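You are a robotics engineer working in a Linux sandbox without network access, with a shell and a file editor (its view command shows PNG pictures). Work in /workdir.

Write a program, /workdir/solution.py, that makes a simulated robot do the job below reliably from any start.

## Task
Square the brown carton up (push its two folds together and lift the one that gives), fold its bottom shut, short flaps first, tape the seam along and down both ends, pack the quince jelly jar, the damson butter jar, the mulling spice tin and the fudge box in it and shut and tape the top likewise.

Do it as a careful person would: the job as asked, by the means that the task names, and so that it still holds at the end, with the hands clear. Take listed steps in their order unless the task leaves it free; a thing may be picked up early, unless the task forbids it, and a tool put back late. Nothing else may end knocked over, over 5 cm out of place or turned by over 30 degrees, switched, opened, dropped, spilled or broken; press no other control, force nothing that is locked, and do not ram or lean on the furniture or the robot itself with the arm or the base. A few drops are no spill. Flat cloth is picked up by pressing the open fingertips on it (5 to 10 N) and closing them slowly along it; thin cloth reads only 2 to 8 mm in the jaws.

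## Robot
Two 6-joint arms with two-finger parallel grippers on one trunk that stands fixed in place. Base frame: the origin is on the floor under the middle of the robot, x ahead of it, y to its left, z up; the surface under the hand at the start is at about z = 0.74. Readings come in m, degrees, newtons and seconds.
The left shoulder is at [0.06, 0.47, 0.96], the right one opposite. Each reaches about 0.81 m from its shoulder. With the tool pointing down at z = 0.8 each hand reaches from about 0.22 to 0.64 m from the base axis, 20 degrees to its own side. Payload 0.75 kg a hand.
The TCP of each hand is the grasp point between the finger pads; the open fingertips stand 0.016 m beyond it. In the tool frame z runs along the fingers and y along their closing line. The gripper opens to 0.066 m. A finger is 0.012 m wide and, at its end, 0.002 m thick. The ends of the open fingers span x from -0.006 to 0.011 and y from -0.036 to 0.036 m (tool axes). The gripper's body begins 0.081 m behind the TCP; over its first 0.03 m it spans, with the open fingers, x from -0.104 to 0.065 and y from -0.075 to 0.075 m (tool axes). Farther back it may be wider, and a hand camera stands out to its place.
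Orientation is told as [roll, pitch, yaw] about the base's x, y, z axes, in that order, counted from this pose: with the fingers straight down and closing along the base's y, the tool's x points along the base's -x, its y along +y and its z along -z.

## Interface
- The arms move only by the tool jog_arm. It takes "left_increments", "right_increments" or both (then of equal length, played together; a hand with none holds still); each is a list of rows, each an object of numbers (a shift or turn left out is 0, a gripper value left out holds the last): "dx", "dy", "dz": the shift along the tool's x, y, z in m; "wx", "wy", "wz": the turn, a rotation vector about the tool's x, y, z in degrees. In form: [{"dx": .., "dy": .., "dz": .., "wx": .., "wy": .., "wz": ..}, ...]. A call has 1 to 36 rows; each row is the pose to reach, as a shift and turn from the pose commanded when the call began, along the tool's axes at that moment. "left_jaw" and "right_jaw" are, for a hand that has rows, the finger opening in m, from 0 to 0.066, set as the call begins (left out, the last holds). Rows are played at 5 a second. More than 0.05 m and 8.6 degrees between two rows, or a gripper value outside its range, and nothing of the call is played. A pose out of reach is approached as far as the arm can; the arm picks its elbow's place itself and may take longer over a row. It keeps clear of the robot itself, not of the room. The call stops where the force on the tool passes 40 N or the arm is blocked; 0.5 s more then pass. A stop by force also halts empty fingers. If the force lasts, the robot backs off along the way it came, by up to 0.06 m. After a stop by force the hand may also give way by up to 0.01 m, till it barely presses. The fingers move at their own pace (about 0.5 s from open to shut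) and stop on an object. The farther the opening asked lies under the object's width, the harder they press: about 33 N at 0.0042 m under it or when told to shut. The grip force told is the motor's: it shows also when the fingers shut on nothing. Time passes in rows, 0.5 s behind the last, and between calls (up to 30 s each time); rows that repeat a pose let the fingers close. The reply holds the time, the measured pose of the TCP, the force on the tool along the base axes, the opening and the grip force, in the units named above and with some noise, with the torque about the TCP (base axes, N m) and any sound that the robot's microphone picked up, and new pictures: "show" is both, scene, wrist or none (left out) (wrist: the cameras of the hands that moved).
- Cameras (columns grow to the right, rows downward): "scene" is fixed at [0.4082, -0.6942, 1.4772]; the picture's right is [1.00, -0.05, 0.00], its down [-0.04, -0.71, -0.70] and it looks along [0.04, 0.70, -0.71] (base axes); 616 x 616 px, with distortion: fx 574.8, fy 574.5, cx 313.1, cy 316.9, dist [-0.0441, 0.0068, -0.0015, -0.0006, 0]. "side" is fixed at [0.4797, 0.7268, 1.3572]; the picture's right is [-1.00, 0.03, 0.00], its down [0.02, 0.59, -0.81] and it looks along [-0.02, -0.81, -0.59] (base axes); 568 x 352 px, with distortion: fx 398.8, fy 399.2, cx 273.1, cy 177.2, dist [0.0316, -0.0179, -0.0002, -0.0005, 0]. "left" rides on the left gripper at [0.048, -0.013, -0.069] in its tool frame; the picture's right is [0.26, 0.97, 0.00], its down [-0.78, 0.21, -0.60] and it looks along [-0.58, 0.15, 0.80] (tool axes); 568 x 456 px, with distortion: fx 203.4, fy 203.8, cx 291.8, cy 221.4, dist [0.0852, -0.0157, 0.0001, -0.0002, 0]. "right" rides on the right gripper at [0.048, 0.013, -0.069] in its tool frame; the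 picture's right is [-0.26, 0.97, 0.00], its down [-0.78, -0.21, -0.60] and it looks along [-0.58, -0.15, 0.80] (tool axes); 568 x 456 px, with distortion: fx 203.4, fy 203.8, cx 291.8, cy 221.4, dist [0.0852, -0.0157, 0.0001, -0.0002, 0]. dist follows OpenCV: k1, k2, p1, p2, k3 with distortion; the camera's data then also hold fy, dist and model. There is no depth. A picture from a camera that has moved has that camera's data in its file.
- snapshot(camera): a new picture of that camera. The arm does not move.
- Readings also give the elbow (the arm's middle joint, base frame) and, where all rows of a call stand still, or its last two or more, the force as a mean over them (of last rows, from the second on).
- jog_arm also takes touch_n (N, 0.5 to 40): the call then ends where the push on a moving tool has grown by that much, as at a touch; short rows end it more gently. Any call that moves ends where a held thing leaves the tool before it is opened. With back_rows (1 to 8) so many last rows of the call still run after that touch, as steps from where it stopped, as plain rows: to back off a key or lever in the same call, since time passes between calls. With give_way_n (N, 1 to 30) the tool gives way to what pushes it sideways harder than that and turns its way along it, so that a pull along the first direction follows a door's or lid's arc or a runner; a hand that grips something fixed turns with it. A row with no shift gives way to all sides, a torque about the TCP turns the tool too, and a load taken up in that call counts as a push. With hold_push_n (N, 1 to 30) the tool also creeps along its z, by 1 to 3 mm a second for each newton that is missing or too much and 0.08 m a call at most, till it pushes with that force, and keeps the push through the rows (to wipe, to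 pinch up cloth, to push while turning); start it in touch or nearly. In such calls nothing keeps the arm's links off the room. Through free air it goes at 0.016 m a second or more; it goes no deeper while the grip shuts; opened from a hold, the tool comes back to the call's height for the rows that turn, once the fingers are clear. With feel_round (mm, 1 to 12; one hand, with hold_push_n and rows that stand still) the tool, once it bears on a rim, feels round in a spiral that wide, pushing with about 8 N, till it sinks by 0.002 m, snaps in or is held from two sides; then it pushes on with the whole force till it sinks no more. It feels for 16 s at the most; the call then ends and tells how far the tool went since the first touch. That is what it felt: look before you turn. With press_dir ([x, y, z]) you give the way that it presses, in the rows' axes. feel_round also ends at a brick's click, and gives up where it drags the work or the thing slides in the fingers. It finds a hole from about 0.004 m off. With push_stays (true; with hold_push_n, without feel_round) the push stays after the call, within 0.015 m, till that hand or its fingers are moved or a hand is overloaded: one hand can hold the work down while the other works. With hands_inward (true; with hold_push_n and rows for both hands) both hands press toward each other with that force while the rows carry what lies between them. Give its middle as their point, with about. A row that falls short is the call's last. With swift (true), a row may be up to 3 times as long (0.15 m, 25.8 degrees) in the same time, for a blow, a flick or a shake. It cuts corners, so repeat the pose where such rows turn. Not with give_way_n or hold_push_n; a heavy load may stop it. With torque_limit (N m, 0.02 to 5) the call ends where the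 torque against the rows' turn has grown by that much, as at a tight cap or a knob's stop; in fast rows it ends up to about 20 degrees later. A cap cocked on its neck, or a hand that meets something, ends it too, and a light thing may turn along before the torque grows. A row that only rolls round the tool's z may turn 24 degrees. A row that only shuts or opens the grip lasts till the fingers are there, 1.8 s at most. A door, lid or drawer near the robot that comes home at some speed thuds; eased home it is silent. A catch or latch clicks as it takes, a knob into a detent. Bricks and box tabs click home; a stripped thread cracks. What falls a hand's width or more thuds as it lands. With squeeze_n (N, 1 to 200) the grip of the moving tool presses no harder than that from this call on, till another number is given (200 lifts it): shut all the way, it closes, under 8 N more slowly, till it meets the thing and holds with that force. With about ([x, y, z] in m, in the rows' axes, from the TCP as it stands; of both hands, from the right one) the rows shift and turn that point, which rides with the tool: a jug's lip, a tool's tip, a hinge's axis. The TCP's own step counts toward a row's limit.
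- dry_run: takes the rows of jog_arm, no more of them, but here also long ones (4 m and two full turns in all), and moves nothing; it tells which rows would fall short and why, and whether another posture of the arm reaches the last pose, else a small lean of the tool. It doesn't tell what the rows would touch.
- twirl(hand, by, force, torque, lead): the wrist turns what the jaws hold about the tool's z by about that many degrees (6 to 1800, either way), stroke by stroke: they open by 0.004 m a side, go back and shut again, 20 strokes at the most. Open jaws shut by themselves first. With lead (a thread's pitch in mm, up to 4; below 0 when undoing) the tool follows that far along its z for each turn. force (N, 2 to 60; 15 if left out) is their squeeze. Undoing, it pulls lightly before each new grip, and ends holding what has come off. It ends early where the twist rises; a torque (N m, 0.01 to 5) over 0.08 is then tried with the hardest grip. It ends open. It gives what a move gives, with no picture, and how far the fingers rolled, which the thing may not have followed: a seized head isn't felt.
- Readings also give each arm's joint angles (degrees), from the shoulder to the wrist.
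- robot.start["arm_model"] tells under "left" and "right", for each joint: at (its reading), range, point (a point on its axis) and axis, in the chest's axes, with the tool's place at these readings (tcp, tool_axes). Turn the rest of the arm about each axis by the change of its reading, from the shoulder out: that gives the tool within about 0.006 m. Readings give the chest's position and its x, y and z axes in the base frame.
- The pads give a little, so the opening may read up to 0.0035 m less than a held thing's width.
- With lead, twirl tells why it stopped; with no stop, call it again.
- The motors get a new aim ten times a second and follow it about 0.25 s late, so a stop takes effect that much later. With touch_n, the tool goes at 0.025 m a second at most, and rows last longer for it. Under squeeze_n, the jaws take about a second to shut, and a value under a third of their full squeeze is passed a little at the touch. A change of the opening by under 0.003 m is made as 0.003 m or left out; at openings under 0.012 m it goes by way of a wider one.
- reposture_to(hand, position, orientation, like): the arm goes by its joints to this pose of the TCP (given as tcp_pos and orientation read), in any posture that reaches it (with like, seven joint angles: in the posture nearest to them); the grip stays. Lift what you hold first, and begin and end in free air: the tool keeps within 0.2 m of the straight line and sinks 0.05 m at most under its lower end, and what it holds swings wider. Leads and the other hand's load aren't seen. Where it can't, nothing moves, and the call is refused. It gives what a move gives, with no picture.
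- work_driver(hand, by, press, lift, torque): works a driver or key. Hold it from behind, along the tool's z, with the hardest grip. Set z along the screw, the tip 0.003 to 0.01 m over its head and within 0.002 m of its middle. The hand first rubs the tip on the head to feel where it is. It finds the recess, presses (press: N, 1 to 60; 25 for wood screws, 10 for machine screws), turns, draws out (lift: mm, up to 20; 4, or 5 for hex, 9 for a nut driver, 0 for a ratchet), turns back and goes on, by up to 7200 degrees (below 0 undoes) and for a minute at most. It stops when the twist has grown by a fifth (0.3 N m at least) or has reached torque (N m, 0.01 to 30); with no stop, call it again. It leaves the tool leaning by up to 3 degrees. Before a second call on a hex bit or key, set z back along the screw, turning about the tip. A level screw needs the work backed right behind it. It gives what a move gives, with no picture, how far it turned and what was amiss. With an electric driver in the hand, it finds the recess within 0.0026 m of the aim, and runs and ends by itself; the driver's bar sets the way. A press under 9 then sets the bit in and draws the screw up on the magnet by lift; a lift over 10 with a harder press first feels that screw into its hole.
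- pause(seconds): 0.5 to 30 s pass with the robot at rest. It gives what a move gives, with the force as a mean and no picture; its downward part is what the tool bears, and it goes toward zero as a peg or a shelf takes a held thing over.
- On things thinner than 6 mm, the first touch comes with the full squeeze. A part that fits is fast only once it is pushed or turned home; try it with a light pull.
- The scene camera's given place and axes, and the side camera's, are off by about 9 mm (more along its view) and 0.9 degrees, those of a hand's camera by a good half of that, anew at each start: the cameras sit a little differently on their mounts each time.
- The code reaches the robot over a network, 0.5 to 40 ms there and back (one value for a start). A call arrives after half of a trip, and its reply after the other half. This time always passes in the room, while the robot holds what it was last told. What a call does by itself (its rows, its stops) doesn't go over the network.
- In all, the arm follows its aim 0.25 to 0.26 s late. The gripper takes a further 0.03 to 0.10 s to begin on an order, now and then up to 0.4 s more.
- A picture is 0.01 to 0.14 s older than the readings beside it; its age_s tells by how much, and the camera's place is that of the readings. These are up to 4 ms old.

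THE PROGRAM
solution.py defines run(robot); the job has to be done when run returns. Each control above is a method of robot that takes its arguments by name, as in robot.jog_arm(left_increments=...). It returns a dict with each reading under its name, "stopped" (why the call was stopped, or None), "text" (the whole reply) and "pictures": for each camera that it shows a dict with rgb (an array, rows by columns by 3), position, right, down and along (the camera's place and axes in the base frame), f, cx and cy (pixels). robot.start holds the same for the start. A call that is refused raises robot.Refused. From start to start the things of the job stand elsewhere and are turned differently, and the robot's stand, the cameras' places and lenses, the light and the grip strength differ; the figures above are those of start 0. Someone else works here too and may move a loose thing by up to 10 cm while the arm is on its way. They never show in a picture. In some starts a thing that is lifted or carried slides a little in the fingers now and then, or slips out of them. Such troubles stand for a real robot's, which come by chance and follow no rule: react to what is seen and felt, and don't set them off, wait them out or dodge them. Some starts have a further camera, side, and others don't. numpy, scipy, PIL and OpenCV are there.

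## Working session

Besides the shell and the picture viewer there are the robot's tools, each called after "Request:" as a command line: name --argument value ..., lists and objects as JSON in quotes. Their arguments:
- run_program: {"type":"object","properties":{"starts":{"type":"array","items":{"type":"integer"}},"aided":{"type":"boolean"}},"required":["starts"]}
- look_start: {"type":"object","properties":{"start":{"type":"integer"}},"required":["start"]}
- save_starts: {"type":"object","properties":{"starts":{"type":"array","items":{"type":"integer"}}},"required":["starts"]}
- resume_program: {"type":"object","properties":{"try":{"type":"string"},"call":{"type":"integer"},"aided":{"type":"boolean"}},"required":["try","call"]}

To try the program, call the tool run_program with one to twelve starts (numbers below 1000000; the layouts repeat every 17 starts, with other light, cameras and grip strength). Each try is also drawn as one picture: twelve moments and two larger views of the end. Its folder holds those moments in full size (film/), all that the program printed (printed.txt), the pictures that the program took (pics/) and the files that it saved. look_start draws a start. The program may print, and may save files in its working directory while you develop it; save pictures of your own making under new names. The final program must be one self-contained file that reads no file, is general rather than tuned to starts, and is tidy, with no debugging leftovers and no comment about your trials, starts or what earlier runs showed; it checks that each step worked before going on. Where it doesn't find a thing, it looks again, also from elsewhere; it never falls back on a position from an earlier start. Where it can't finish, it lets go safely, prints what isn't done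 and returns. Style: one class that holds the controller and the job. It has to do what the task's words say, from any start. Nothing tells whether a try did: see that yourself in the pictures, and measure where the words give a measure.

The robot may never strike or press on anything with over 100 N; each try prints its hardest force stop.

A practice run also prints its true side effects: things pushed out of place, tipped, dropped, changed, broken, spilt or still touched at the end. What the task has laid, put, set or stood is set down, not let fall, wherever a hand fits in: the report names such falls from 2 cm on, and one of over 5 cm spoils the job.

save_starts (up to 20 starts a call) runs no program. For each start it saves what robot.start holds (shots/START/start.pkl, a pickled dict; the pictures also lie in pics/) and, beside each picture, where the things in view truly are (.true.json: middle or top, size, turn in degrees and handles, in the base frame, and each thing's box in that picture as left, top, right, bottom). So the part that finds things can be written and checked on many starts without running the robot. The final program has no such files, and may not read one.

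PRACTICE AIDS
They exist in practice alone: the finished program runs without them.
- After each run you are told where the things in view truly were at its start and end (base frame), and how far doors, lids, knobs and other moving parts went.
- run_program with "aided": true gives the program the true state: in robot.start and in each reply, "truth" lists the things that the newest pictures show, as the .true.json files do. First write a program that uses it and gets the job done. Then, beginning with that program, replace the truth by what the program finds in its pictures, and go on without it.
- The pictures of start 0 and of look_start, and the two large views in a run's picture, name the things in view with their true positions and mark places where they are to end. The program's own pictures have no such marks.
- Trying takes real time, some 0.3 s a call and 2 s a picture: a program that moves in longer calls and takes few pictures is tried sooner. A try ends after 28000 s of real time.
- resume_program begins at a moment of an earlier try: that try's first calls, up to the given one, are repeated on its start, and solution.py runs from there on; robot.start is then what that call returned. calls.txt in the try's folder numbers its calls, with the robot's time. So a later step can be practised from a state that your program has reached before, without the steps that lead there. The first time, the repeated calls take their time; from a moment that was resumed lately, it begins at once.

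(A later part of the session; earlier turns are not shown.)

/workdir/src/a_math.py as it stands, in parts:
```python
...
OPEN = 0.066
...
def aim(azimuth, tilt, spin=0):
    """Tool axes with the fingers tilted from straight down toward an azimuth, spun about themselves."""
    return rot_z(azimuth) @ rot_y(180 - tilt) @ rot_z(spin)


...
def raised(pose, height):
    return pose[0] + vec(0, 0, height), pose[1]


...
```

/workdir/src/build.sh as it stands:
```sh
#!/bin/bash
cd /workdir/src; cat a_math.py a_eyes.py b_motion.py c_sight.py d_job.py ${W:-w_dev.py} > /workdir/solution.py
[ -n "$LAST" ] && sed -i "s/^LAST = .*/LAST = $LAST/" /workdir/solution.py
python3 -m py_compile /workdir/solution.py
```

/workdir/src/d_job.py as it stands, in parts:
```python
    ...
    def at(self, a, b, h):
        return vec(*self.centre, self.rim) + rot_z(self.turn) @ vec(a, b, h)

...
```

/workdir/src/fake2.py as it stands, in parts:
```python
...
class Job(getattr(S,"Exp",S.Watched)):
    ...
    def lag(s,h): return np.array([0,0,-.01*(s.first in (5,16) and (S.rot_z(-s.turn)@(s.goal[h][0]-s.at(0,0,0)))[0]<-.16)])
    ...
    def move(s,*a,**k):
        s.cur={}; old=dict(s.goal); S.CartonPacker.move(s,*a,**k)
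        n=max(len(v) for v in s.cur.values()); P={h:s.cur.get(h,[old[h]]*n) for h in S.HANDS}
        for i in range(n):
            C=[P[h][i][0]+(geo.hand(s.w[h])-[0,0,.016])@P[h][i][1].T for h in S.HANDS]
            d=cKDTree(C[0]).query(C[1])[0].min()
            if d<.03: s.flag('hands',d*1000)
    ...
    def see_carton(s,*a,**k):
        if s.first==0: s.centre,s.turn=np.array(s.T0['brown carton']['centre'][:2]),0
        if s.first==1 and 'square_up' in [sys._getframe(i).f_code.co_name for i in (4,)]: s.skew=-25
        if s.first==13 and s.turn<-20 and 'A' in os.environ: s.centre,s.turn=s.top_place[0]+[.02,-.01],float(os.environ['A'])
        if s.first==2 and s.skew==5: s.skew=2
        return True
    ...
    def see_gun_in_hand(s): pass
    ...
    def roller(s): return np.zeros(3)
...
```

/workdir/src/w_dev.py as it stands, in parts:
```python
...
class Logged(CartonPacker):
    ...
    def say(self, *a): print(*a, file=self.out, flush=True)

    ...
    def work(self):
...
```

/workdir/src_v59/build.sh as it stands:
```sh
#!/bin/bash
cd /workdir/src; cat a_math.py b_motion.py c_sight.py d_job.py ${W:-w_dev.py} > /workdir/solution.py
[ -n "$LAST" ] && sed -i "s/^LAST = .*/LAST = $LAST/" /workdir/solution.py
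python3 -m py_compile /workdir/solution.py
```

```bash
cd /workdir/src; cat fake2.py | head -125; cat x_sh.py
```

```text
"offline reach and clearance check of solution.py with an ideal robot"
import sys,os,json,pickle,importlib.util,numpy as np
sys.path.insert(0,'/workdir/dev'); import geo
from scipy.spatial import cKDTree
sp=importlib.util.spec_from_file_location('sol','/workdir/solution.py'); S=importlib.util.module_from_spec(sp); sp.loader.exec_module(S)
from scipy.spatial.transform import Rotation as Rot
np.set_printoptions(precision=3,suppress=True,linewidth=200)
GUN={0:(.543,-.572,-13),1:(.472,-.578,21),4:(.427,-.459,17)}
try: GUN.update({int(k):v for k,v in json.load(open('/workdir/src/guns.json')).items()})
except FileNotFoundError: pass
class Fake:
    def __init__(s,k):
        s.start=pickle.load(open(f'/workdir/shots/{k}/start.pkl','rb'))
    def snapshot(s,camera): return {'pictures':{camera:{}}}
class Job(getattr(S,"Exp",S.Watched)):
    def setup(s,k):
        s.k=k; s.warn={}; T={}
        for c in ('scene','side','left','right'):
            try:
                for t in json.load(open(f'/workdir/shots/{k}/pics/000_{c}.true.json'))['things']: T[t['name']]=t
            except FileNotFoundError: pass
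        s.T0=T; s.w={h:.066 for h in S.HANDS}; s.t=0; s.cx=T['brown carton']['centre'][0]; s.opened=False
    def flag(s,what,v):
        f=sys._getframe(1)
        while f.f_code.co_name in ('move','carry','drag','grip','feel','commands','flag','plan','<dictcomp>'): f=f.f_back
        key=(s.first,f.f_code.co_name,f.f_lineno,what); s.warn[key]=min(s.warn.get(key,1e9),round(v))
    def pose(s,h):
        if not hasattr(s,'goal'): return s.read_pose(h)
        return (s.goal[h][0]+[0,.012,0],s.goal[h][1]) if h=='right' and s.first==1 and s.goal[h][0][2]>.8 else s.goal[h]
    def lag(s,h): return np.array([0,0,-.01*(s.first in (5,16) and (S.rot_z(-s.turn)@(s.goal[h][0]-s.at(0,0,0)))[0]<-.16)])
    def read_joints(s,h): return s.joints[h] if hasattr(s,'joints') else super().read_joints(h)
    def width(s,h): return {2:.003,3:.003,8:.003,14:.003,4:.022,15:.022}.get(s.first,.052)
    def feel(s,steps,tries):
        n=1
        s.move(**{h:(s.goal[h][0]+(2 if s.first==1 else 4)*d,s.goal[h][1]) for h,d in steps.items()}); s.t+=2.5; return True
    def squeeze(s,lag): s.t+=3; return -.01
    def call(s,control,**a):
        s.n+=1; s.log.append({})
        if control=='jog_arm':
            for h in S.HANDS:
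                if h+'_jaw' in a: s.w[h]=a[h+'_jaw']
                if h+'_increments' in a:
                    r=np.array([[0]*6]+[list(x.values()) for x in a[h+'_increments']]); n=len(r)-1
                    assert np.linalg.norm(np.diff(r[:,:3],axis=0),axis=1).max()<.05,'row too long '+str(np.linalg.norm(np.diff(r[:,:3],axis=0),axis=1))+str(s.joints[h])
                    R=Rot.from_rotvec(r[:,3:],degrees=True); assert np.degrees((R[:-1].inv()*R[1:]).magnitude()).max()<8.6,'row turns too far'
            s.t+=n*.2+.55
        if control=='reposture_to': s.t+=2.5
        s.reading['time']=round(s.t,1); return {}
    def reach(s,h,pose,near):
        q=S.inverse(h,pose,near)
        if q is None:
            import lib0
            raise RuntimeError(f'{h} {pose[0]} z{pose[1][:,2]} q={lib0.ik(h,pose[0]-.016*pose[1][:,2],pose[1],near)}')
        return q
    def commands(s,h,path):
        r=super().commands(h,path); Q=np.array([s.joints[h]]+[c[1] for c in r]); s.cur=getattr(s,'cur',{}); s.cur[h]=path
        if s.first:
            m=np.abs(np.diff(Q,axis=0)).max()
            if m>19: s.flag(h+' fast joint',-m)
        m=np.minimum(Q-S.JOINT_RANGE[:,0],S.JOINT_RANGE[:,1]-Q)
        if m.min()<0: s.flag(h+f' limit q{m.min(0).argmin()+1}',m.min())
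        if Q[:,2].min()<24: s.flag(h+' stretched',Q[:,2].min())
        if np.abs(Q[:,4]).min()<12: s.flag(h+' wrist straight',np.abs(Q[:,4]).min())
        G=geo.hand(s.w[h])-[0,0,.016]; body=G[G[:,2]<-.05]
        for p,R in path:
            P=p+body@R.T
            d=P[:,2].min()-.74
            if d<.015: s.flag(h+' table',d*1000)
            d=np.hypot(np.maximum(P[:,0]-.18,0),np.maximum(P[:,2]-.833,0)).min()
            if d<.02: s.flag(h+' platform',d*1000)
            m=(np.abs(P[:,1]-s.T0['brown carton']['centre'][1]-.05)<.28)&(P[:,2]<1.05)
            d=((s.cx+.17-P[m,0])*.906+(P[m,2]-.74)*.42).min() if m.any() else 1
            if d<.02: s.flag(h+' leaflet',d*1000)
            P=p+G@R.T
            if s.gun is not None and s.first not in (4,5,6,15,16,17):
                U=(P-s.gun[0])@S.rot_z(s.gun[1])
                d=min(np.linalg.norm(np.maximum(np.abs(U-c)-e,0),axis=1).min() for c,e in (([-.085,-.0165,-.004],[.07,.012,.018]),([.11,-.03,0],[.043,.032,.027])));d=min(d,np.hypot(np.maximum(np.linalg.norm(U[:,:2]-[.0345,.009],axis=1)-.053,0),np.maximum(U[:,2]-.029,0)).min())
                if d<.015: s.flag(h+' gun',d*1000)
            for n,(c,y) in s.goods.items():
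                if s.first>=9 and n==list(S.GOODS)[s.first-9 if s.first<13 else 0]: continue
                d=np.hypot(np.maximum(np.linalg.norm(P[:,:2]-c,axis=1)-(.036 if n[0]=='f' else .027),0),np.maximum(P[:,2]-.748-S.GOODS[n][1],0)).min()
                if d<.012: s.flag(h+' '+n,d*1000)
        return r
    def move(s,*a,**k):
        s.cur={}; old=dict(s.goal); S.CartonPacker.move(s,*a,**k)
        n=max(len(v) for v in s.cur.values()); P={h:s.cur.get(h,[old[h]]*n) for h in S.HANDS}
        for i in range(n):
            C=[P[h][i][0]+(geo.hand(s.w[h])-[0,0,.016])@P[h][i][1].T for h in S.HANDS]
            d=cKDTree(C[0]).query(C[1])[0].min()
            if d<.03: s.flag('hands',d*1000)
    def view_of(s,name,p): return {'name':name}
    def calibrate_mount(s,v): pass
    def see_carton(s,*a,**k):
        if s.first==0: s.centre,s.turn=np.array(s.T0['brown carton']['centre'][:2]),0
        if s.first==1 and 'square_up' in [sys._getframe(i).f_code.co_name for i in (4,)]: s.skew=-25
        if s.first==13 and s.turn<-20 and 'A' in os.environ: s.centre,s.turn=s.top_place[0]+[.02,-.01],float(os.environ['A'])
        if s.first==2 and s.skew==5: s.skew=2
        return True
    def see_goods(s,v): s.goods={k:(np.array(s.T0[n]['centre'][:2]),s.T0[n]['yaw']) for k,n in S.TRUE_NAME.items()}; return True
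    def see_good(s,n): return True
    def see_gun(s,*a):
        c=s.T0['brown carton']['centre']; g=GUN.get(s.k,(c[0]+.06,max(c[1]-.43,-.62),5)); s.gun=(np.array([g[0],g[1],.769]),g[2]); return True
    def see_gun_in_hand(s): pass
    def retry(s,a,r,tries=3): return a()
    def roller(s): return np.zeros(3)
    def check_shut(s):
        super().check_shut()
        if s.first==5: s.centre=s.at(float(os.environ.get('DA',.035)),0,0)[:2]
    def shoot(s,*a): return []
os.makedirs('/tmp/fk',exist_ok=True); os.chdir('/tmp/fk'); W={}
for k in map(int,sys.argv[1:] or range(17)):
    j=Job(Fake(k)); j.setup(k)
    try: j.work(); print(k,'ok',round(j.t),end='; ')
    except Exception as e:
        import traceback; tb=[f for f in traceback.extract_tb(e.__traceback__) if f.name not in ('move','commands','reach','work','swinging_path','<module>','call')]
        print(k,'FAIL step',j.first,str(e)[:120],[(f.name,f.lineno) for f in tb][-3:]); break
    for key,v in j.warn.items(): W.setdefault(key,[]).append((k,v))
print()
for key in sorted(W):
    if key[0]<int(os.environ.get('FROM',0)): continue
    v=W[key]; print(*key,':',' '.join(f'{a}:{b}' for a,b in v) if len(v)<6 else f'{len(v)} layouts, worst {min(v,key=lambda x:x[1])}')


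class Exp(Aided):
    def shut_flaps(self):
        self.see_standing_carton()
        right_axes, left_axes = aim(self.turn, 0, -90), aim(self.turn, 50)
        d = 0.025
        def far(angle): return self.on_flap(FAR, angle, 0.055, d) - rot_z(self.turn) @ vec(0.035, 0, 0), right_axes
        def near(angle): return self.on_flap(NEAR, angle, 0.05, d), left_axes
        self.move(right=(self.at(0.095, d, 0.11), lean(self.turn + 90, 5, right_axes)), right_jaw=OPEN,
                  left=(self.at(-0.17, -d, 0.08), left_axes), left_jaw=0.0, swing=True)
        self.move(right=far(-28), left=near(-28))
        for a in (-15, -10, -5, 0, 5, 10, 15, 20, 25, 30, 40, 50, 60, 70, 80):
            self.move(right=far(a), left=near(a))
        for a in (60, 40, 20, 0, -20): self.move(right=far(a), left=near(a))


def run(robot):
    Exp(robot).work()
```

```bash
cd /workdir/src; cat > x_tape.py <<'E'


def variant(n):
    os.makedirs('/workdir/dev/var', exist_ok=True)
    for k in range(999):
        try: os.mkdir(f'/workdir/dev/var/{k}'); return k % n
        except FileExistsError: pass
        except OSError: return int.from_bytes(os.urandom(2), 'big') % n


class Exp(Watched):
    def lay_tape(self):
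        V = [(67, -0.088), (67, -0.074), (76, -0.095), (76, -0.082), (84, -0.095), (84, -0.084)]
        tilt, depth = V[variant(len(V))]; self.say('VARIANT', tilt, depth)
        gun = self.gun_pose
        self.move(right=gun(0.143, -0.072, 12), step=0.02)
        self.move(right=gun(0.097, -0.072, 10), step=0.01)
        for p in (gun(0.097, -0.05, 11), gun(0.097, -0.03, 12), gun(0.097, -0.005, 12)): self.move(right=p, step=0.008)
        self.move(right=[gun(0.1, 0.012, 10), gun(0.095, 0.014, 10), gun(0.085, 0, 10), gun(0.05, -0.004, 10)], step=0.008)
        self.see_gun_in_hand()
        self.gun_drift += np.clip(self.roller()[1], -0.01, 0.01)
        axes = aim(self.turn - 70, 55)
        self.move(left=(self.at(-0.04, 0, 0.05), aim(self.turn, 50)))
        self.move(left=[(self.at(-0.08, 0.07, 0.06), aim(self.turn - 30, 30)), (self.at(0, 0.06, 0.04), axes)], swing=True)
        self.move(left=[(self.at(0, 0.052, 0.004), axes), (self.at(-0.003, 0.063, -0.028), axes)], left_jaw=0.04, step=0.018)
        self.move(right=gun(-0.02, -0.008, 10), step=0.012)
        self.move(right=gun(-0.1, -0.008, 12), step=0.012)
        press = self.lag('right')[2]
        for a in np.arange(-0.112, -0.16, -0.008):
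            self.move(right=gun(a, -0.008, 14))
            if self.lag('right')[2] < press - 0.005:
                break
        for pose in (gun(-0.122, -0.005, 30), gun(-0.108, 0.002, 48), gun(-0.103, 0.006, tilt)):
            self.move(right=pose, step=0.006)

        def down(tilt, depth):
            self.say('  DOWN', tilt, depth)
            for h in (0.005, -0.01, -0.025, -0.04, -0.055): self.move(right=gun(depth, h, tilt), step=0.006)

        def off(tilt):
            self.move(right=gun(-0.14, -0.05, tilt))
            self.move(right=gun(-0.17, -0.03, tilt))
            self.move(right=gun(-0.17, 0.02, tilt))
            self.move(right=gun(-0.17, 0.07, 45))
        down(tilt, depth); off(tilt)
        self.move(right=[gun(-0.16, 0.07, 35), gun(-0.02, 0.08, 15, -0.17)], left=raised(self.goal['left'], 0.09))
        self.move(left=(self.at(-0.22, 0.03, 0.04), aim(self.turn - 15, 12)), left_jaw=OPEN, swing=True)
        self.see_carton()
        self.move(left=[(self.at(-0.08, 0.09, 0.08), aim(self.turn - 30, 30)), (self.at(0, 0.06, 0.04), axes)], swing=True)
        self.move(left=[(self.at(0, 0.052, 0.004), axes), (self.at(-0.003, 0.063, -0.028), axes)], left_jaw=0.04, step=0.018)
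        self.move(right=[gun(-0.16, 0.07, 35)])
        for tilt, depth in ((76, -0.104), (76, -0.088), (67, -0.095), (67, -0.08), (58, -0.098), (58, -0.085), (48, -0.09)):
            self.move(right=gun(-0.125, 0.005, tilt))
            down(tilt, depth); off(tilt)


def run(robot):
    Exp(robot).work()
E
cat w_dev.py x_tape.py > /tmp/w.py; LAST=5 W=/tmp/w.py bash build.sh; FROM=5 python3 fake2.py 0 1 2 3 4 5 6 8 10 12 14 16; rm -rf /workdir/dev/var
```

```text
0 ok 292; 1 ok 278; 2 ok 293; 3 ok 293; 4 ok 291; 5 ok 292; 6 ok 281; 8 ok 291; 10 ok 293; 12 ok 292; 14 ok 292; 16 ok 294; 
5 down 1767 right platform : 4:10 5:10 14:10 16:10
5 off 1770 right platform : 4:12 5:11 14:12 16:11
```

Request:
run_program --starts '[6,8,10,12,14,3]' --aided true

```text
start 6: the program ran to its end; ended at 338 s after 258 calls; force stops 0; side effects: gift gun is still touched; picture: runs/061_start6/film.png
truly, at the start (base frame, m): brown carton middle [0.37, -0.14, 0.742], turned -90.0 degrees; quince jelly jar middle [0.354, 0.187, 0.784], turned -173.0 degrees; brown carton inside top [0.325, -0.14, 0.818], turned -90.0 degrees; damson butter jar middle [0.264, 0.185, 0.784], turned -173.0 degrees; mulling spice tin middle [0.352, 0.287, 0.773], turned 173.0 degrees; fudge box middle [0.262, 0.285, 0.766], turned -176.0 degrees; brown carton left wall middle [0.37, -0.105, 0.748], turned to 2.0 degrees (shut 90.0, open 0.0); brown carton left top flap middle [0.455, -0.105, 0.748], turned to 0.0 degrees (shut 90.0, open 0.0); brown carton front top flap middle [0.459, -0.14, 0.742], turned to 0.0 degrees (shut 90.0, open 0.0); brown carton left bottom flap middle [0.285, -0.105, 0.748], turned to 0.0 degrees (shut 90.0, open 0.0); brown carton front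 bottom flap middle [0.281, -0.14, 0.742], turned to 0.0 degrees (shut 90.0, open 0.0); brown carton back wall middle [0.37, -0.29, 0.751], turned to 178.0 degrees (shut 90.0, open 0.0); brown carton back top flap middle [0.459, -0.29, 0.751], turned to 0.0 degrees (shut 90.0, open 0.0); brown carton back bottom flap middle [0.281, -0.29, 0.751], turned to 0.0 degrees (shut 90.0, open 0.0); brown carton right wall middle [0.37, -0.325, 0.744], turned to 2.0 degrees (shut 90.0, open 0.0); brown carton right top flap middle [0.455, -0.325, 0.744], turned to -0.0 degrees (shut 90.0, open 0.0)
truly, at the end (base frame, m): brown carton middle [0.383, -0.232, 0.866], turned -10.0 degrees; quince jelly jar middle [0.354, 0.187, 0.784], turned -173.0 degrees; brown carton inside top [0.397, -0.157, 0.911], turned -10.0 degrees; damson butter jar middle [0.264, 0.185, 0.784], turned -173.0 degrees; mulling spice tin middle [0.352, 0.287, 0.773], turned 173.0 degrees; fudge box middle [0.262, 0.285, 0.766], turned -176.0 degrees; brown carton back wall middle [0.415, -0.082, 0.866], turned to 91.6 degrees (shut 90.0, open 0.0); brown carton back bottom flap middle [0.408, -0.119, 0.917], turned to 90.3 degrees (shut 90.0, open 0.0); red tape gun middle [0.152, -0.069, 1.123], turned -27.0 degrees; brown carton left bottom flap middle [0.326, -0.145, 0.913], turned to 90.0 degrees (shut 90.0, open 0.0); brown carton back top flap middle [0.415, -0.081, 0.778], turned to -1.8 degrees (shut 90.0, open 0.0); brown carton right bottom flap middle [0.471, -0.169, 0.913], turned to 90.0 degrees (shut 90.0, open 0.0); brown carton left wall middle [0.289, -0.137, 0.866], turned to 88.4 degrees (shut 90.0, open 0.0); brown carton front bottom flap middle [0.39, -0.195, 0.917], turned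 to 89.5 degrees (shut 90.0, open 0.0); brown carton right wall middle [0.509, -0.177, 0.866], turned to 88.4 degrees (shut 90.0, open 0.0); brown carton left top flap middle [0.289, -0.137, 0.782], turned to 0.0 degrees (shut 90.0, open 0.0)
truly, parts that move: brown carton left wall turns from 90 (shut) to 0 (open) degrees: 2 at the start, 2 to 135 on the way, 88.4 at the end; brown carton left top flap turns from 90 (shut) to 0 (open) degrees: 0 at the start, 0 to 0 on the way, 0 at the end; brown carton front top flap turns from 90 (shut) to 0 (open) degrees: 0 at the start, 0 to 5.2 on the way, 2.1 at the end; brown carton left bottom flap turns from 90 (shut) to 0 (open) degrees: 0 at the start, 0 to 107.2 on the way, 90 at the end; brown carton front bottom flap turns from 90 (shut) to 0 (open) degrees: 0 at the start, -5.4 to 90.3 on the way, 89.5 at the end; brown carton back wall turns from 90 (shut) to 0 (open) degrees: 178 at the start, 45 to 178 on the way, 91.6 at the end; brown carton back top flap turns from 90 (shut) to 0 (open) degrees: 0 at the start, -14.6 to 1.9 on the way, -1.8 at the end; brown carton back bottom flap turns from 90 (shut) to 0 (open) degrees: 0 at the start, -0.1 to 90.3 on the way, 90.3 at the end

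start 8: the program ran to its end; ended at 340 s after 258 calls; force stops 0; side effects: gift gun is still touched; picture: runs/061_start8/film.png
truly, at the start (base frame, m): brown carton middle [0.42, -0.14, 0.742], turned -90.0 degrees; quince jelly jar middle [0.514, 0.244, 0.784], turned -85.0 degrees; brown carton inside top [0.375, -0.14, 0.818], turned -90.0 degrees; damson butter jar middle [0.512, 0.154, 0.784], turned -85.0 degrees; mulling spice tin middle [0.414, 0.246, 0.773], turned -99.0 degrees; fudge box middle [0.412, 0.156, 0.766], turned -88.0 degrees; brown carton left wall middle [0.42, -0.105, 0.748], turned to 2.0 degrees (shut 90.0, open 0.0); brown carton left bottom flap middle [0.335, -0.105, 0.748], turned to 0.0 degrees (shut 90.0, open 0.0); brown carton front bottom flap middle [0.331, -0.14, 0.742], turned to 0.0 degrees (shut 90.0, open 0.0); brown carton back wall middle [0.42, -0.29, 0.751], turned to 178.0 degrees (shut 90.0, open 0.0); brown carton back bottom flap middle [0.331, -0.29, 0.751], turned to 0.0 degrees (shut 90.0, open 0.0); brown carton left top flap middle [0.505, -0.105, 0.748], turned to 0.0 degrees (shut 90.0, open 0.0); brown carton front top flap middle [0.509, -0.14, 0.742], turned to 0.0 degrees (shut 90.0, open 0.0); brown carton right wall middle [0.42, -0.325, 0.744], turned to 2.0 degrees (shut 90.0, open 0.0); brown carton right bottom flap middle [0.335, -0.325, 0.744], turned to -0.0 degrees (shut 90.0, open 0.0); brown carton back top flap middle [0.509, -0.29, 0.751], turned to 0.0 degrees (shut 90.0, open 0.0)
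truly, at the end (base frame, m): brown carton middle [0.362, -0.244, 0.866], turned -18.0 degrees; quince jelly jar middle [0.514, 0.244, 0.784], turned -85.0 degrees; brown carton inside top [0.385, -0.171, 0.911], turned -18.0 degrees; damson butter jar middle [0.512, 0.154, 0.784], turned -85.0 degrees; mulling spice tin middle [0.414, 0.246, 0.773], turned -99.0 degrees; fudge box middle [0.412, 0.156, 0.766], turned -88.0 degrees; brown carton back wall middle [0.41, -0.098, 0.866], turned to 90.7 degrees (shut 90.0, open 0.0); brown carton back bottom flap middle [0.399, -0.135, 0.917], turned to 90.3 degrees (shut 90.0, open 0.0); red tape gun middle [0.158, -0.056, 1.116], turned -31.0 degrees; brown carton back top flap middle [0.41, -0.098, 0.778], turned to -0.5 degrees (shut 90.0, open 0.0); brown carton left bottom flap middle [0.316, -0.149, 0.913], turned to 90.0 degrees (shut 90.0, open 0.0); brown carton right bottom flap middle [0.456, -0.193, 0.913], turned to 90.0 degrees (shut 90.0, open 0.0); brown carton left wall middle [0.28, -0.137, 0.866], turned to 89.3 degrees (shut 90.0, open 0.0); brown carton front bottom flap middle [0.374, -0.208, 0.917], turned to 89.7 degrees (shut 90.0, open 0.0); brown carton right wall middle [0.493, -0.205, 0.866], turned to 89.3 degrees (shut 90.0, open 0.0); brown carton left top flap middle [0.28, -0.137, 0.782], turned to 0.9 degrees (shut 90.0, open 0.0)
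truly, parts that move: brown carton left wall turns from 90 (shut) to 0 (open) degrees: 2 at the start, 2 to 135 on the way, 89.3 at the end; brown carton left bottom flap turns from 90 (shut) to 0 (open) degrees: 0 at the start, 0 to 102.9 on the way, 90 at the end; brown carton front bottom flap turns from 90 (shut) to 0 (open) degrees: 0 at the start, -6.2 to 90.3 on the way, 89.7 at the end; brown carton back wall turns from 90 (shut) to 0 (open) degrees: 178 at the start, 45 to 178 on the way, 90.7 at the end; brown carton back bottom flap turns from 90 (shut) to 0 (open) degrees: 0 at the start, -1.5 to 90.3 on the way, 90.3 at the end; brown carton left top flap turns from 90 (shut) to 0 (open) degrees: 0 at the start, 0 to 0.9 on the way, 0.9 at the end; brown carton front top flap turns from 90 (shut) to 0 (open) degrees: 0 at the start, 0 to 4.4 on the way, 1.7 at the end; brown carton right wall turns from 90 (shut) to 0 (open) degrees: 2 at the start, 2 to 135 on the way, 89.3 at the end

start 10: the program ran to its end; ended at 354 s after 258 calls; force stops 0; side effects: gift carton back bottom is still touched; gift gun is still touched; picture: runs/061_start10/film.png
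truly, at the start (base frame, m): brown carton middle [0.37, -0.24, 0.742], turned -90.0 degrees; quince jelly jar middle [0.421, 0.183, 0.784], turned -115.0 degrees; brown carton inside top [0.325, -0.24, 0.818], turned -90.0 degrees; damson butter jar middle [0.375, 0.106, 0.784], turned -115.0 degrees; mulling spice tin middle [0.335, 0.234, 0.773], turned -129.0 degrees; fudge box middle [0.289, 0.157, 0.766], turned -118.0 degrees; preserves board middle [0.355, 0.17, 0.744], turned -121.0 degrees; brown carton left bottom flap middle [0.285, -0.205, 0.748], turned to 0.0 degrees (shut 90.0, open 0.0); brown carton left wall middle [0.37, -0.205, 0.748], turned to 2.0 degrees (shut 90.0, open 0.0); brown carton front bottom flap middle [0.281, -0.24, 0.742], turned to 0.0 degrees (shut 90.0, open 0.0); brown carton left top flap middle [0.455, -0.205, 0.748], turned to 0.0 degrees (shut 90.0, open 0.0); brown carton front top flap middle [0.459, -0.24, 0.742], turned to 0.0 degrees (shut 90.0, open 0.0); brown carton back bottom flap middle [0.281, -0.39, 0.751], turned to 0.0 degrees (shut 90.0, open 0.0); brown carton back wall middle [0.37, -0.39, 0.751], turned to 178.0 degrees (shut 90.0, open 0.0); brown carton right bottom flap middle [0.285, -0.425, 0.744], turned to -0.0 degrees (shut 90.0, open 0.0); brown carton back top flap middle [0.459, -0.39, 0.751], turned to 0.0 degrees (shut 90.0, open 0.0)
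truly, at the end (base frame, m): brown carton middle [0.336, -0.207, 0.866], turned -20.0 degrees; quince jelly jar middle [0.421, 0.183, 0.784], turned -115.0 degrees; brown carton inside top [0.362, -0.134, 0.911], turned -20.0 degrees; damson butter jar middle [0.375, 0.106, 0.784], turned -115.0 degrees; mulling spice tin middle [0.335, 0.234, 0.773], turned -129.0 degrees; fudge box middle [0.289, 0.157, 0.766], turned -118.0 degrees; brown carton back bottom flap middle [0.377, -0.099, 0.917], turned to 90.3 degrees (shut 90.0, open 0.0); brown carton back wall middle [0.39, -0.063, 0.866], turned to 91.2 degrees (shut 90.0, open 0.0); red tape gun middle [0.122, -0.041, 1.119], turned -36.0 degrees; brown carton left bottom flap middle [0.293, -0.111, 0.913], turned to 90.0 degrees (shut 90.0, open 0.0); brown carton right bottom flap middle [0.433, -0.159, 0.913], turned to 90.0 degrees (shut 90.0, open 0.0); brown carton front bottom flap middle [0.349, -0.171, 0.917], turned to 90.1 degrees (shut 90.0, open 0.0); brown carton left wall middle [0.258, -0.097, 0.866], turned to 88.8 degrees (shut 90.0, open 0.0); brown carton back top flap middle [0.391, -0.06, 0.778], turned to -3.8 degrees (shut 90.0, open 0.0); brown carton right wall middle [0.468, -0.172, 0.866], turned to 88.8 degrees (shut 90.0, open 0.0); brown carton left top flap middle [0.259, -0.097, 0.781], turned to 1.4 degrees (shut 90.0, open 0.0)
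truly, parts that move: brown carton left bottom flap turns from 90 (shut) to 0 (open) degrees: 0 at the start, 0 to 105.6 on the way, 90 at the end; brown carton left wall turns from 90 (shut) to 0 (open) degrees: 2 at the start, 2 to 135 on the way, 88.8 at the end; brown carton front bottom flap turns from 90 (shut) to 0 (open) degrees: 0 at the start, -6.1 to 90.3 on the way, 90.1 at the end; brown carton left top flap turns from 90 (shut) to 0 (open) degrees: 0 at the start, 0 to 1.5 on the way, 1.4 at the end; brown carton front top flap turns from 90 (shut) to 0 (open) degrees: 0 at the start, 0 to 5.5 on the way, 2.1 at the end; brown carton back bottom flap turns from 90 (shut) to 0 (open) degrees: 0 at the start, -1.4 to 90.3 on the way, 90.3 at the end; brown carton back wall turns from 90 (shut) to 0 (open) degrees: 178 at the start, 45 to 178 on the way, 91.2 at the end; brown carton right bottom flap turns from 90 (shut) to 0 (open) degrees: -0 at the start, -0 to 105.3 on the way, 90 at the end

start 12: the program ran to its end; ended at 361 s after 259 calls; force stops 0; side effects: gift gun is still touched; picture: runs/061_start12/film.png
truly, at the start (base frame, m): brown carton middle [0.37, -0.19, 0.742], turned -90.0 degrees; quince jelly jar middle [0.354, 0.142, 0.784], turned 107.0 degrees; brown carton inside top [0.325, -0.19, 0.818], turned -90.0 degrees; damson butter jar middle [0.336, 0.23, 0.784], turned 107.0 degrees; mulling spice tin middle [0.452, 0.161, 0.773], turned 93.0 degrees; fudge box middle [0.434, 0.25, 0.766], turned 104.0 degrees; brown carton left bottom flap middle [0.285, -0.155, 0.748], turned to 0.0 degrees (shut 90.0, open 0.0); brown carton left wall middle [0.37, -0.155, 0.748], turned to 2.0 degrees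 (shut 90.0, open 0.0); brown carton front bottom flap middle [0.281, -0.19, 0.742], turned to 0.0 degrees (shut 90.0, open 0.0); brown carton left top flap middle [0.455, -0.155, 0.748], turned to 0.0 degrees (shut 90.0, open 0.0); brown carton front top flap middle [0.459, -0.19, 0.742], turned to 0.0 degrees (shut 90.0, open 0.0); brown carton back bottom flap middle [0.281, -0.34, 0.751], turned to 0.0 degrees (shut 90.0, open 0.0); brown carton back wall middle [0.37, -0.34, 0.751], turned to 178.0 degrees (shut 90.0, open 0.0); preserves board middle [0.394, 0.196, 0.744], turned 101.0 degrees; brown carton back top flap middle [0.459, -0.34, 0.751], turned to 0.0 degrees (shut 90.0, open 0.0); carton leaflet middle [0.695, -0.234, 0.873], turned -98.0 degrees
truly, at the end (base frame, m): brown carton middle [0.373, -0.223, 0.866], turned -13.0 degrees; quince jelly jar middle [0.354, 0.142, 0.784], turned 107.0 degrees; brown carton inside top [0.389, -0.148, 0.911], turned -13.0 degrees; damson butter jar middle [0.336, 0.23, 0.784], turned 107.0 degrees; mulling spice tin middle [0.452, 0.161, 0.773], turned 93.0 degrees; fudge box middle [0.434, 0.25, 0.766], turned 104.0 degrees; brown carton back wall middle [0.411, -0.074, 0.866], turned to 92.1 degrees (shut 90.0, open 0.0); brown carton back bottom flap middle [0.403, -0.111, 0.917], turned to 90.3 degrees (shut 90.0, open 0.0); red tape gun middle [0.148, -0.074, 1.119], turned -43.0 degrees; brown carton left bottom flap middle [0.32, -0.134, 0.913], turned to 90.0 degrees (shut 90.0, open 0.0); brown carton back top flap middle [0.411, -0.074, 0.778], turned to 0.5 degrees (shut 90.0, open 0.0); brown carton right bottom flap middle [0.464, -0.163, 0.913], turned to 90.0 degrees (shut 90.0, open 0.0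); brown carton front bottom flap middle [0.381, -0.186, 0.917], turned to 90.0 degrees (shut 90.0, open 0.0); brown carton left wall middle [0.283, -0.124, 0.866], turned to 87.9 degrees (shut 90.0, open 0.0); brown carton right wall middle [0.501, -0.173, 0.866], turned to 87.9 degrees (shut 90.0, open 0.0); brown carton left top flap middle [0.284, -0.124, 0.782], turned to 1.2 degrees (shut 90.0, open 0.0)
truly, parts that move: brown carton left bottom flap turns from 90 (shut) to 0 (open) degrees: 0 at the start, 0 to 105 on the way, 90 at the end; brown carton left wall turns from 90 (shut) to 0 (open) degrees: 2 at the start, 2 to 135 on the way, 87.9 at the end; brown carton front bottom flap turns from 90 (shut) to 0 (open) degrees: 0 at the start, -4.5 to 90.3 on the way, 90 at the end; brown carton left top flap turns from 90 (shut) to 0 (open) degrees: 0 at the start, 0 to 5 on the way, 1.2 at the end; brown carton front top flap turns from 90 (shut) to 0 (open) degrees: 0 at the start, -0.1 to 4.8 on the way, 1.9 at the end; brown carton back bottom flap turns from 90 (shut) to 0 (open) degrees: 0 at the start, -1.5 to 90.3 on the way, 90.3 at the end; brown carton back wall turns from 90 (shut) to 0 (open) degrees: 178 at the start, 45 to 178 on the way, 92.1 at the end; brown carton back top flap turns from 90 (shut) to 0 (open) degrees: 0 at the start, -0.8 to 3.2 on the way, 0.5 at the end

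start 14: the program ran to its end; ended at 353 s after 264 calls; force stops 0; side effects: gift carton back bottom is still touched; gift gun is still touched; picture: runs/061_start14/film.png
truly, at the start (base frame, m): brown carton middle [0.47, -0.14, 0.742], turned -90.0 degrees; quince jelly jar middle [0.399, 0.205, 0.784], turned 94.0 degrees; brown carton inside top [0.425, -0.14, 0.818], turned -90.0 degrees; damson butter jar middle [0.402, 0.295, 0.784], turned 94.0 degrees; mulling spice tin middle [0.499, 0.203, 0.773], turned 80.0 degrees; fudge box middle [0.502, 0.293, 0.766], turned 91.0 degrees; preserves board middle [0.45, 0.249, 0.744], turned 88.0 degrees; brown carton left bottom flap middle [0.385, -0.105, 0.748], turned to 0.0 degrees (shut 90.0, open 0.0); brown carton front bottom flap middle [0.381, -0.14, 0.742], turned to 0.0 degrees (shut 90.0, open 0.0); brown carton left wall middle [0.47, -0.105, 0.748], turned to 2.0 degrees (shut 90.0, open 0.0); brown carton back bottom flap middle [0.381, -0.29, 0.751], turned to 0.0 degrees (shut 90.0, open 0.0); brown carton right bottom flap middle [0.385, -0.325, 0.744], turned to -0.0 degrees (shut 90.0, open 0.0); brown carton back wall middle [0.47, -0.29, 0.751], turned to 178.0 degrees (shut 90.0, open 0.0); brown carton left top flap middle [0.555, -0.105, 0.748], turned to 0.0 degrees (shut 90.0, open 0.0); brown carton front top flap middle [0.559, -0.14, 0.742], turned to 0.0 degrees (shut 90.0, open 0.0); brown carton right wall middle [0.47, -0.325, 0.744], turned to 2.0 degrees (shut 90.0, open 0.0)
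truly, at the end (base frame, m): brown carton middle [0.408, -0.211, 0.866], turned -15.0 degrees; quince jelly jar middle [0.399, 0.205, 0.784], turned 94.0 degrees; brown carton inside top [0.429, -0.137, 0.911], turned -15.0 degrees; damson butter jar middle [0.402, 0.295, 0.784], turned 94.0 degrees; mulling spice tin middle [0.499, 0.203, 0.773], turned 80.0 degrees; fudge box middle [0.502, 0.293, 0.766], turned 91.0 degrees; brown carton back bottom flap middle [0.443, -0.101, 0.917], turned to 90.2 degrees (shut 90.0, open 0.0); brown carton back wall middle [0.453, -0.064, 0.866], turned to 91.7 degrees (shut 90.0, open 0.0); red tape gun middle [0.193, -0.071, 1.123], turned -19.0 degrees; brown carton left bottom flap middle [0.36, -0.119, 0.913], turned to 89.9 degrees (shut 90.0, open 0.0); brown carton right bottom flap middle [0.502, -0.156, 0.913], turned to 89.9 degrees (shut 90.0, open 0.0); brown carton front bottom flap middle [0.418, -0.174, 0.918], turned to 88.7 degrees (shut 90.0, open 0.0); brown carton left wall middle [0.323, -0.107, 0.866], turned to 88.3 degrees (shut 90.0, open 0.0); brown carton back top flap middle [0.453, -0.063, 0.778], turned to -0.5 degrees (shut 90.0, open 0.0); brown carton right wall middle [0.539, -0.167, 0.866], turned to 88.3 degrees (shut 90.0, open 0.0); brown carton left top flap middle [0.323, -0.107, 0.782], turned to 0.0 degrees (shut 90.0, open 0.0)
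truly, parts that move: brown carton left bottom flap turns from 90 (shut) to 0 (open) degrees: 0 at the start, 0 to 101.1 on the way, 89.9 at the end; brown carton front bottom flap turns from 90 (shut) to 0 (open) degrees: 0 at the start, -2.3 to 90.3 on the way, 88.7 at the end; brown carton left wall turns from 90 (shut) to 0 (open) degrees: 2 at the start, 2 to 135 on the way, 88.3 at the end; brown carton back bottom flap turns from 90 (shut) to 0 (open) degrees: 0 at the start, -1.5 to 90.3 on the way, 90.2 at the end; brown carton right bottom flap turns from 90 (shut) to 0 (open) degrees: -0 at the start, -0 to 105.6 on the way, 89.9 at the end; brown carton back wall turns from 90 (shut) to 0 (open) degrees: 178 at the start, 45 to 178 on the way, 91.7 at the end; brown carton left top flap turns from 90 (shut) to 0 (open) degrees: 0 at the start, 0 to 0 on the way, 0 at the end; brown carton front top flap turns from 90 (shut) to 0 (open) degrees: 0 at the start, 0 to 4.5 on the way, 1.3 at the end

start 3: the program ran to its end; ended at 353 s after 261 calls; force stops 0; side effects: gift gun is still touched; picture: runs/061_start3/film.png
truly, at the start (base frame, m): brown carton middle [0.37, -0.19, 0.742], turned -90.0 degrees; quince jelly jar middle [0.373, 0.185, 0.784], turned 82.0 degrees; brown carton inside top [0.325, -0.19, 0.818], turned -90.0 degrees; damson butter jar middle [0.395, 0.272, 0.784], turned 82.0 degrees; mulling spice tin middle [0.47, 0.161, 0.773], turned 68.0 degrees; fudge box middle [0.492, 0.248, 0.766], turned 79.0 degrees; brown carton left bottom flap middle [0.285, -0.155, 0.748], turned to 0.0 degrees (shut 90.0, open 0.0); brown carton left wall middle [0.37, -0.155, 0.748], turned to 2.0 degrees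 (shut 90.0, open 0.0); brown carton front bottom flap middle [0.281, -0.19, 0.742], turned to 0.0 degrees (shut 90.0, open 0.0); preserves board middle [0.432, 0.216, 0.744], turned 76.0 degrees; brown carton left top flap middle [0.455, -0.155, 0.748], turned to 0.0 degrees (shut 90.0, open 0.0); brown carton front top flap middle [0.459, -0.19, 0.742], turned to 0.0 degrees (shut 90.0, open 0.0); brown carton back bottom flap middle [0.281, -0.34, 0.751], turned to 0.0 degrees (shut 90.0, open 0.0); brown carton back wall middle [0.37, -0.34, 0.751], turned to 178.0 degrees (shut 90.0, open 0.0); brown carton back top flap middle [0.459, -0.34, 0.751], turned to 0.0 degrees (shut 90.0, open 0.0); carton leaflet middle [0.688, -0.175, 0.873], turned -90.0 degrees
truly, at the end (base frame, m): brown carton middle [0.375, -0.236, 0.866], turned -10.0 degrees; quince jelly jar middle [0.373, 0.185, 0.784], turned 82.0 degrees; brown carton inside top [0.387, -0.161, 0.911], turned -10.0 degrees; damson butter jar middle [0.395, 0.272, 0.784], turned 82.0 degrees; mulling spice tin middle [0.47, 0.161, 0.773], turned 68.0 degrees; fudge box middle [0.492, 0.248, 0.766], turned 79.0 degrees; brown carton back wall middle [0.406, -0.086, 0.866], turned to 92.3 degrees (shut 90.0, open 0.0); brown carton back bottom flap middle [0.4, -0.123, 0.917], turned to 90.3 degrees (shut 90.0, open 0.0); red tape gun middle [0.144, -0.062, 1.125], turned -25.0 degrees; brown carton left bottom flap middle [0.317, -0.15, 0.913], turned to 90.0 degrees (shut 90.0, open 0.0); brown carton back top flap middle [0.406, -0.085, 0.778], turned to -0.3 degrees (shut 90.0, open 0.0); brown carton right bottom flap middle [0.463, -0.172, 0.913], turned to 90.0 degrees (shut 90.0, open 0.0);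 brown carton left wall middle [0.28, -0.142, 0.866], turned to 87.7 degrees (shut 90.0, open 0.0); brown carton front bottom flap middle [0.381, -0.199, 0.917], turned to 90.1 degrees (shut 90.0, open 0.0); brown carton right wall middle [0.501, -0.18, 0.866], turned to 87.7 degrees (shut 90.0, open 0.0); brown carton left top flap middle [0.28, -0.142, 0.782], turned to 0.0 degrees (shut 90.0, open 0.0)
truly, parts that move: brown carton left bottom flap turns from 90 (shut) to 0 (open) degrees: 0 at the start, 0 to 104.4 on the way, 90 at the end; brown carton left wall turns from 90 (shut) to 0 (open) degrees: 2 at the start, 2 to 135 on the way, 87.7 at the end; brown carton front bottom flap turns from 90 (shut) to 0 (open) degrees: 0 at the start, -6.4 to 90.3 on the way, 90.1 at the end; brown carton left top flap turns from 90 (shut) to 0 (open) degrees: 0 at the start, 0 to 0 on the way, 0 at the end; brown carton front top flap turns from 90 (shut) to 0 (open) degrees: 0 at the start, 0 to 4.1 on the way, 3 at the end; brown carton back bottom flap turns from 90 (shut) to 0 (open) degrees: 0 at the start, -1.5 to 90.3 on the way, 90.3 at the end; brown carton back wall turns from 90 (shut) to 0 (open) degrees: 178 at the start, 45 to 178 on the way, 92.3 at the end; brown carton back top flap turns from 90 (shut) to 0 (open) degrees: 0 at the start, -2 to 2.2 on the way, -0.3 at the end
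```

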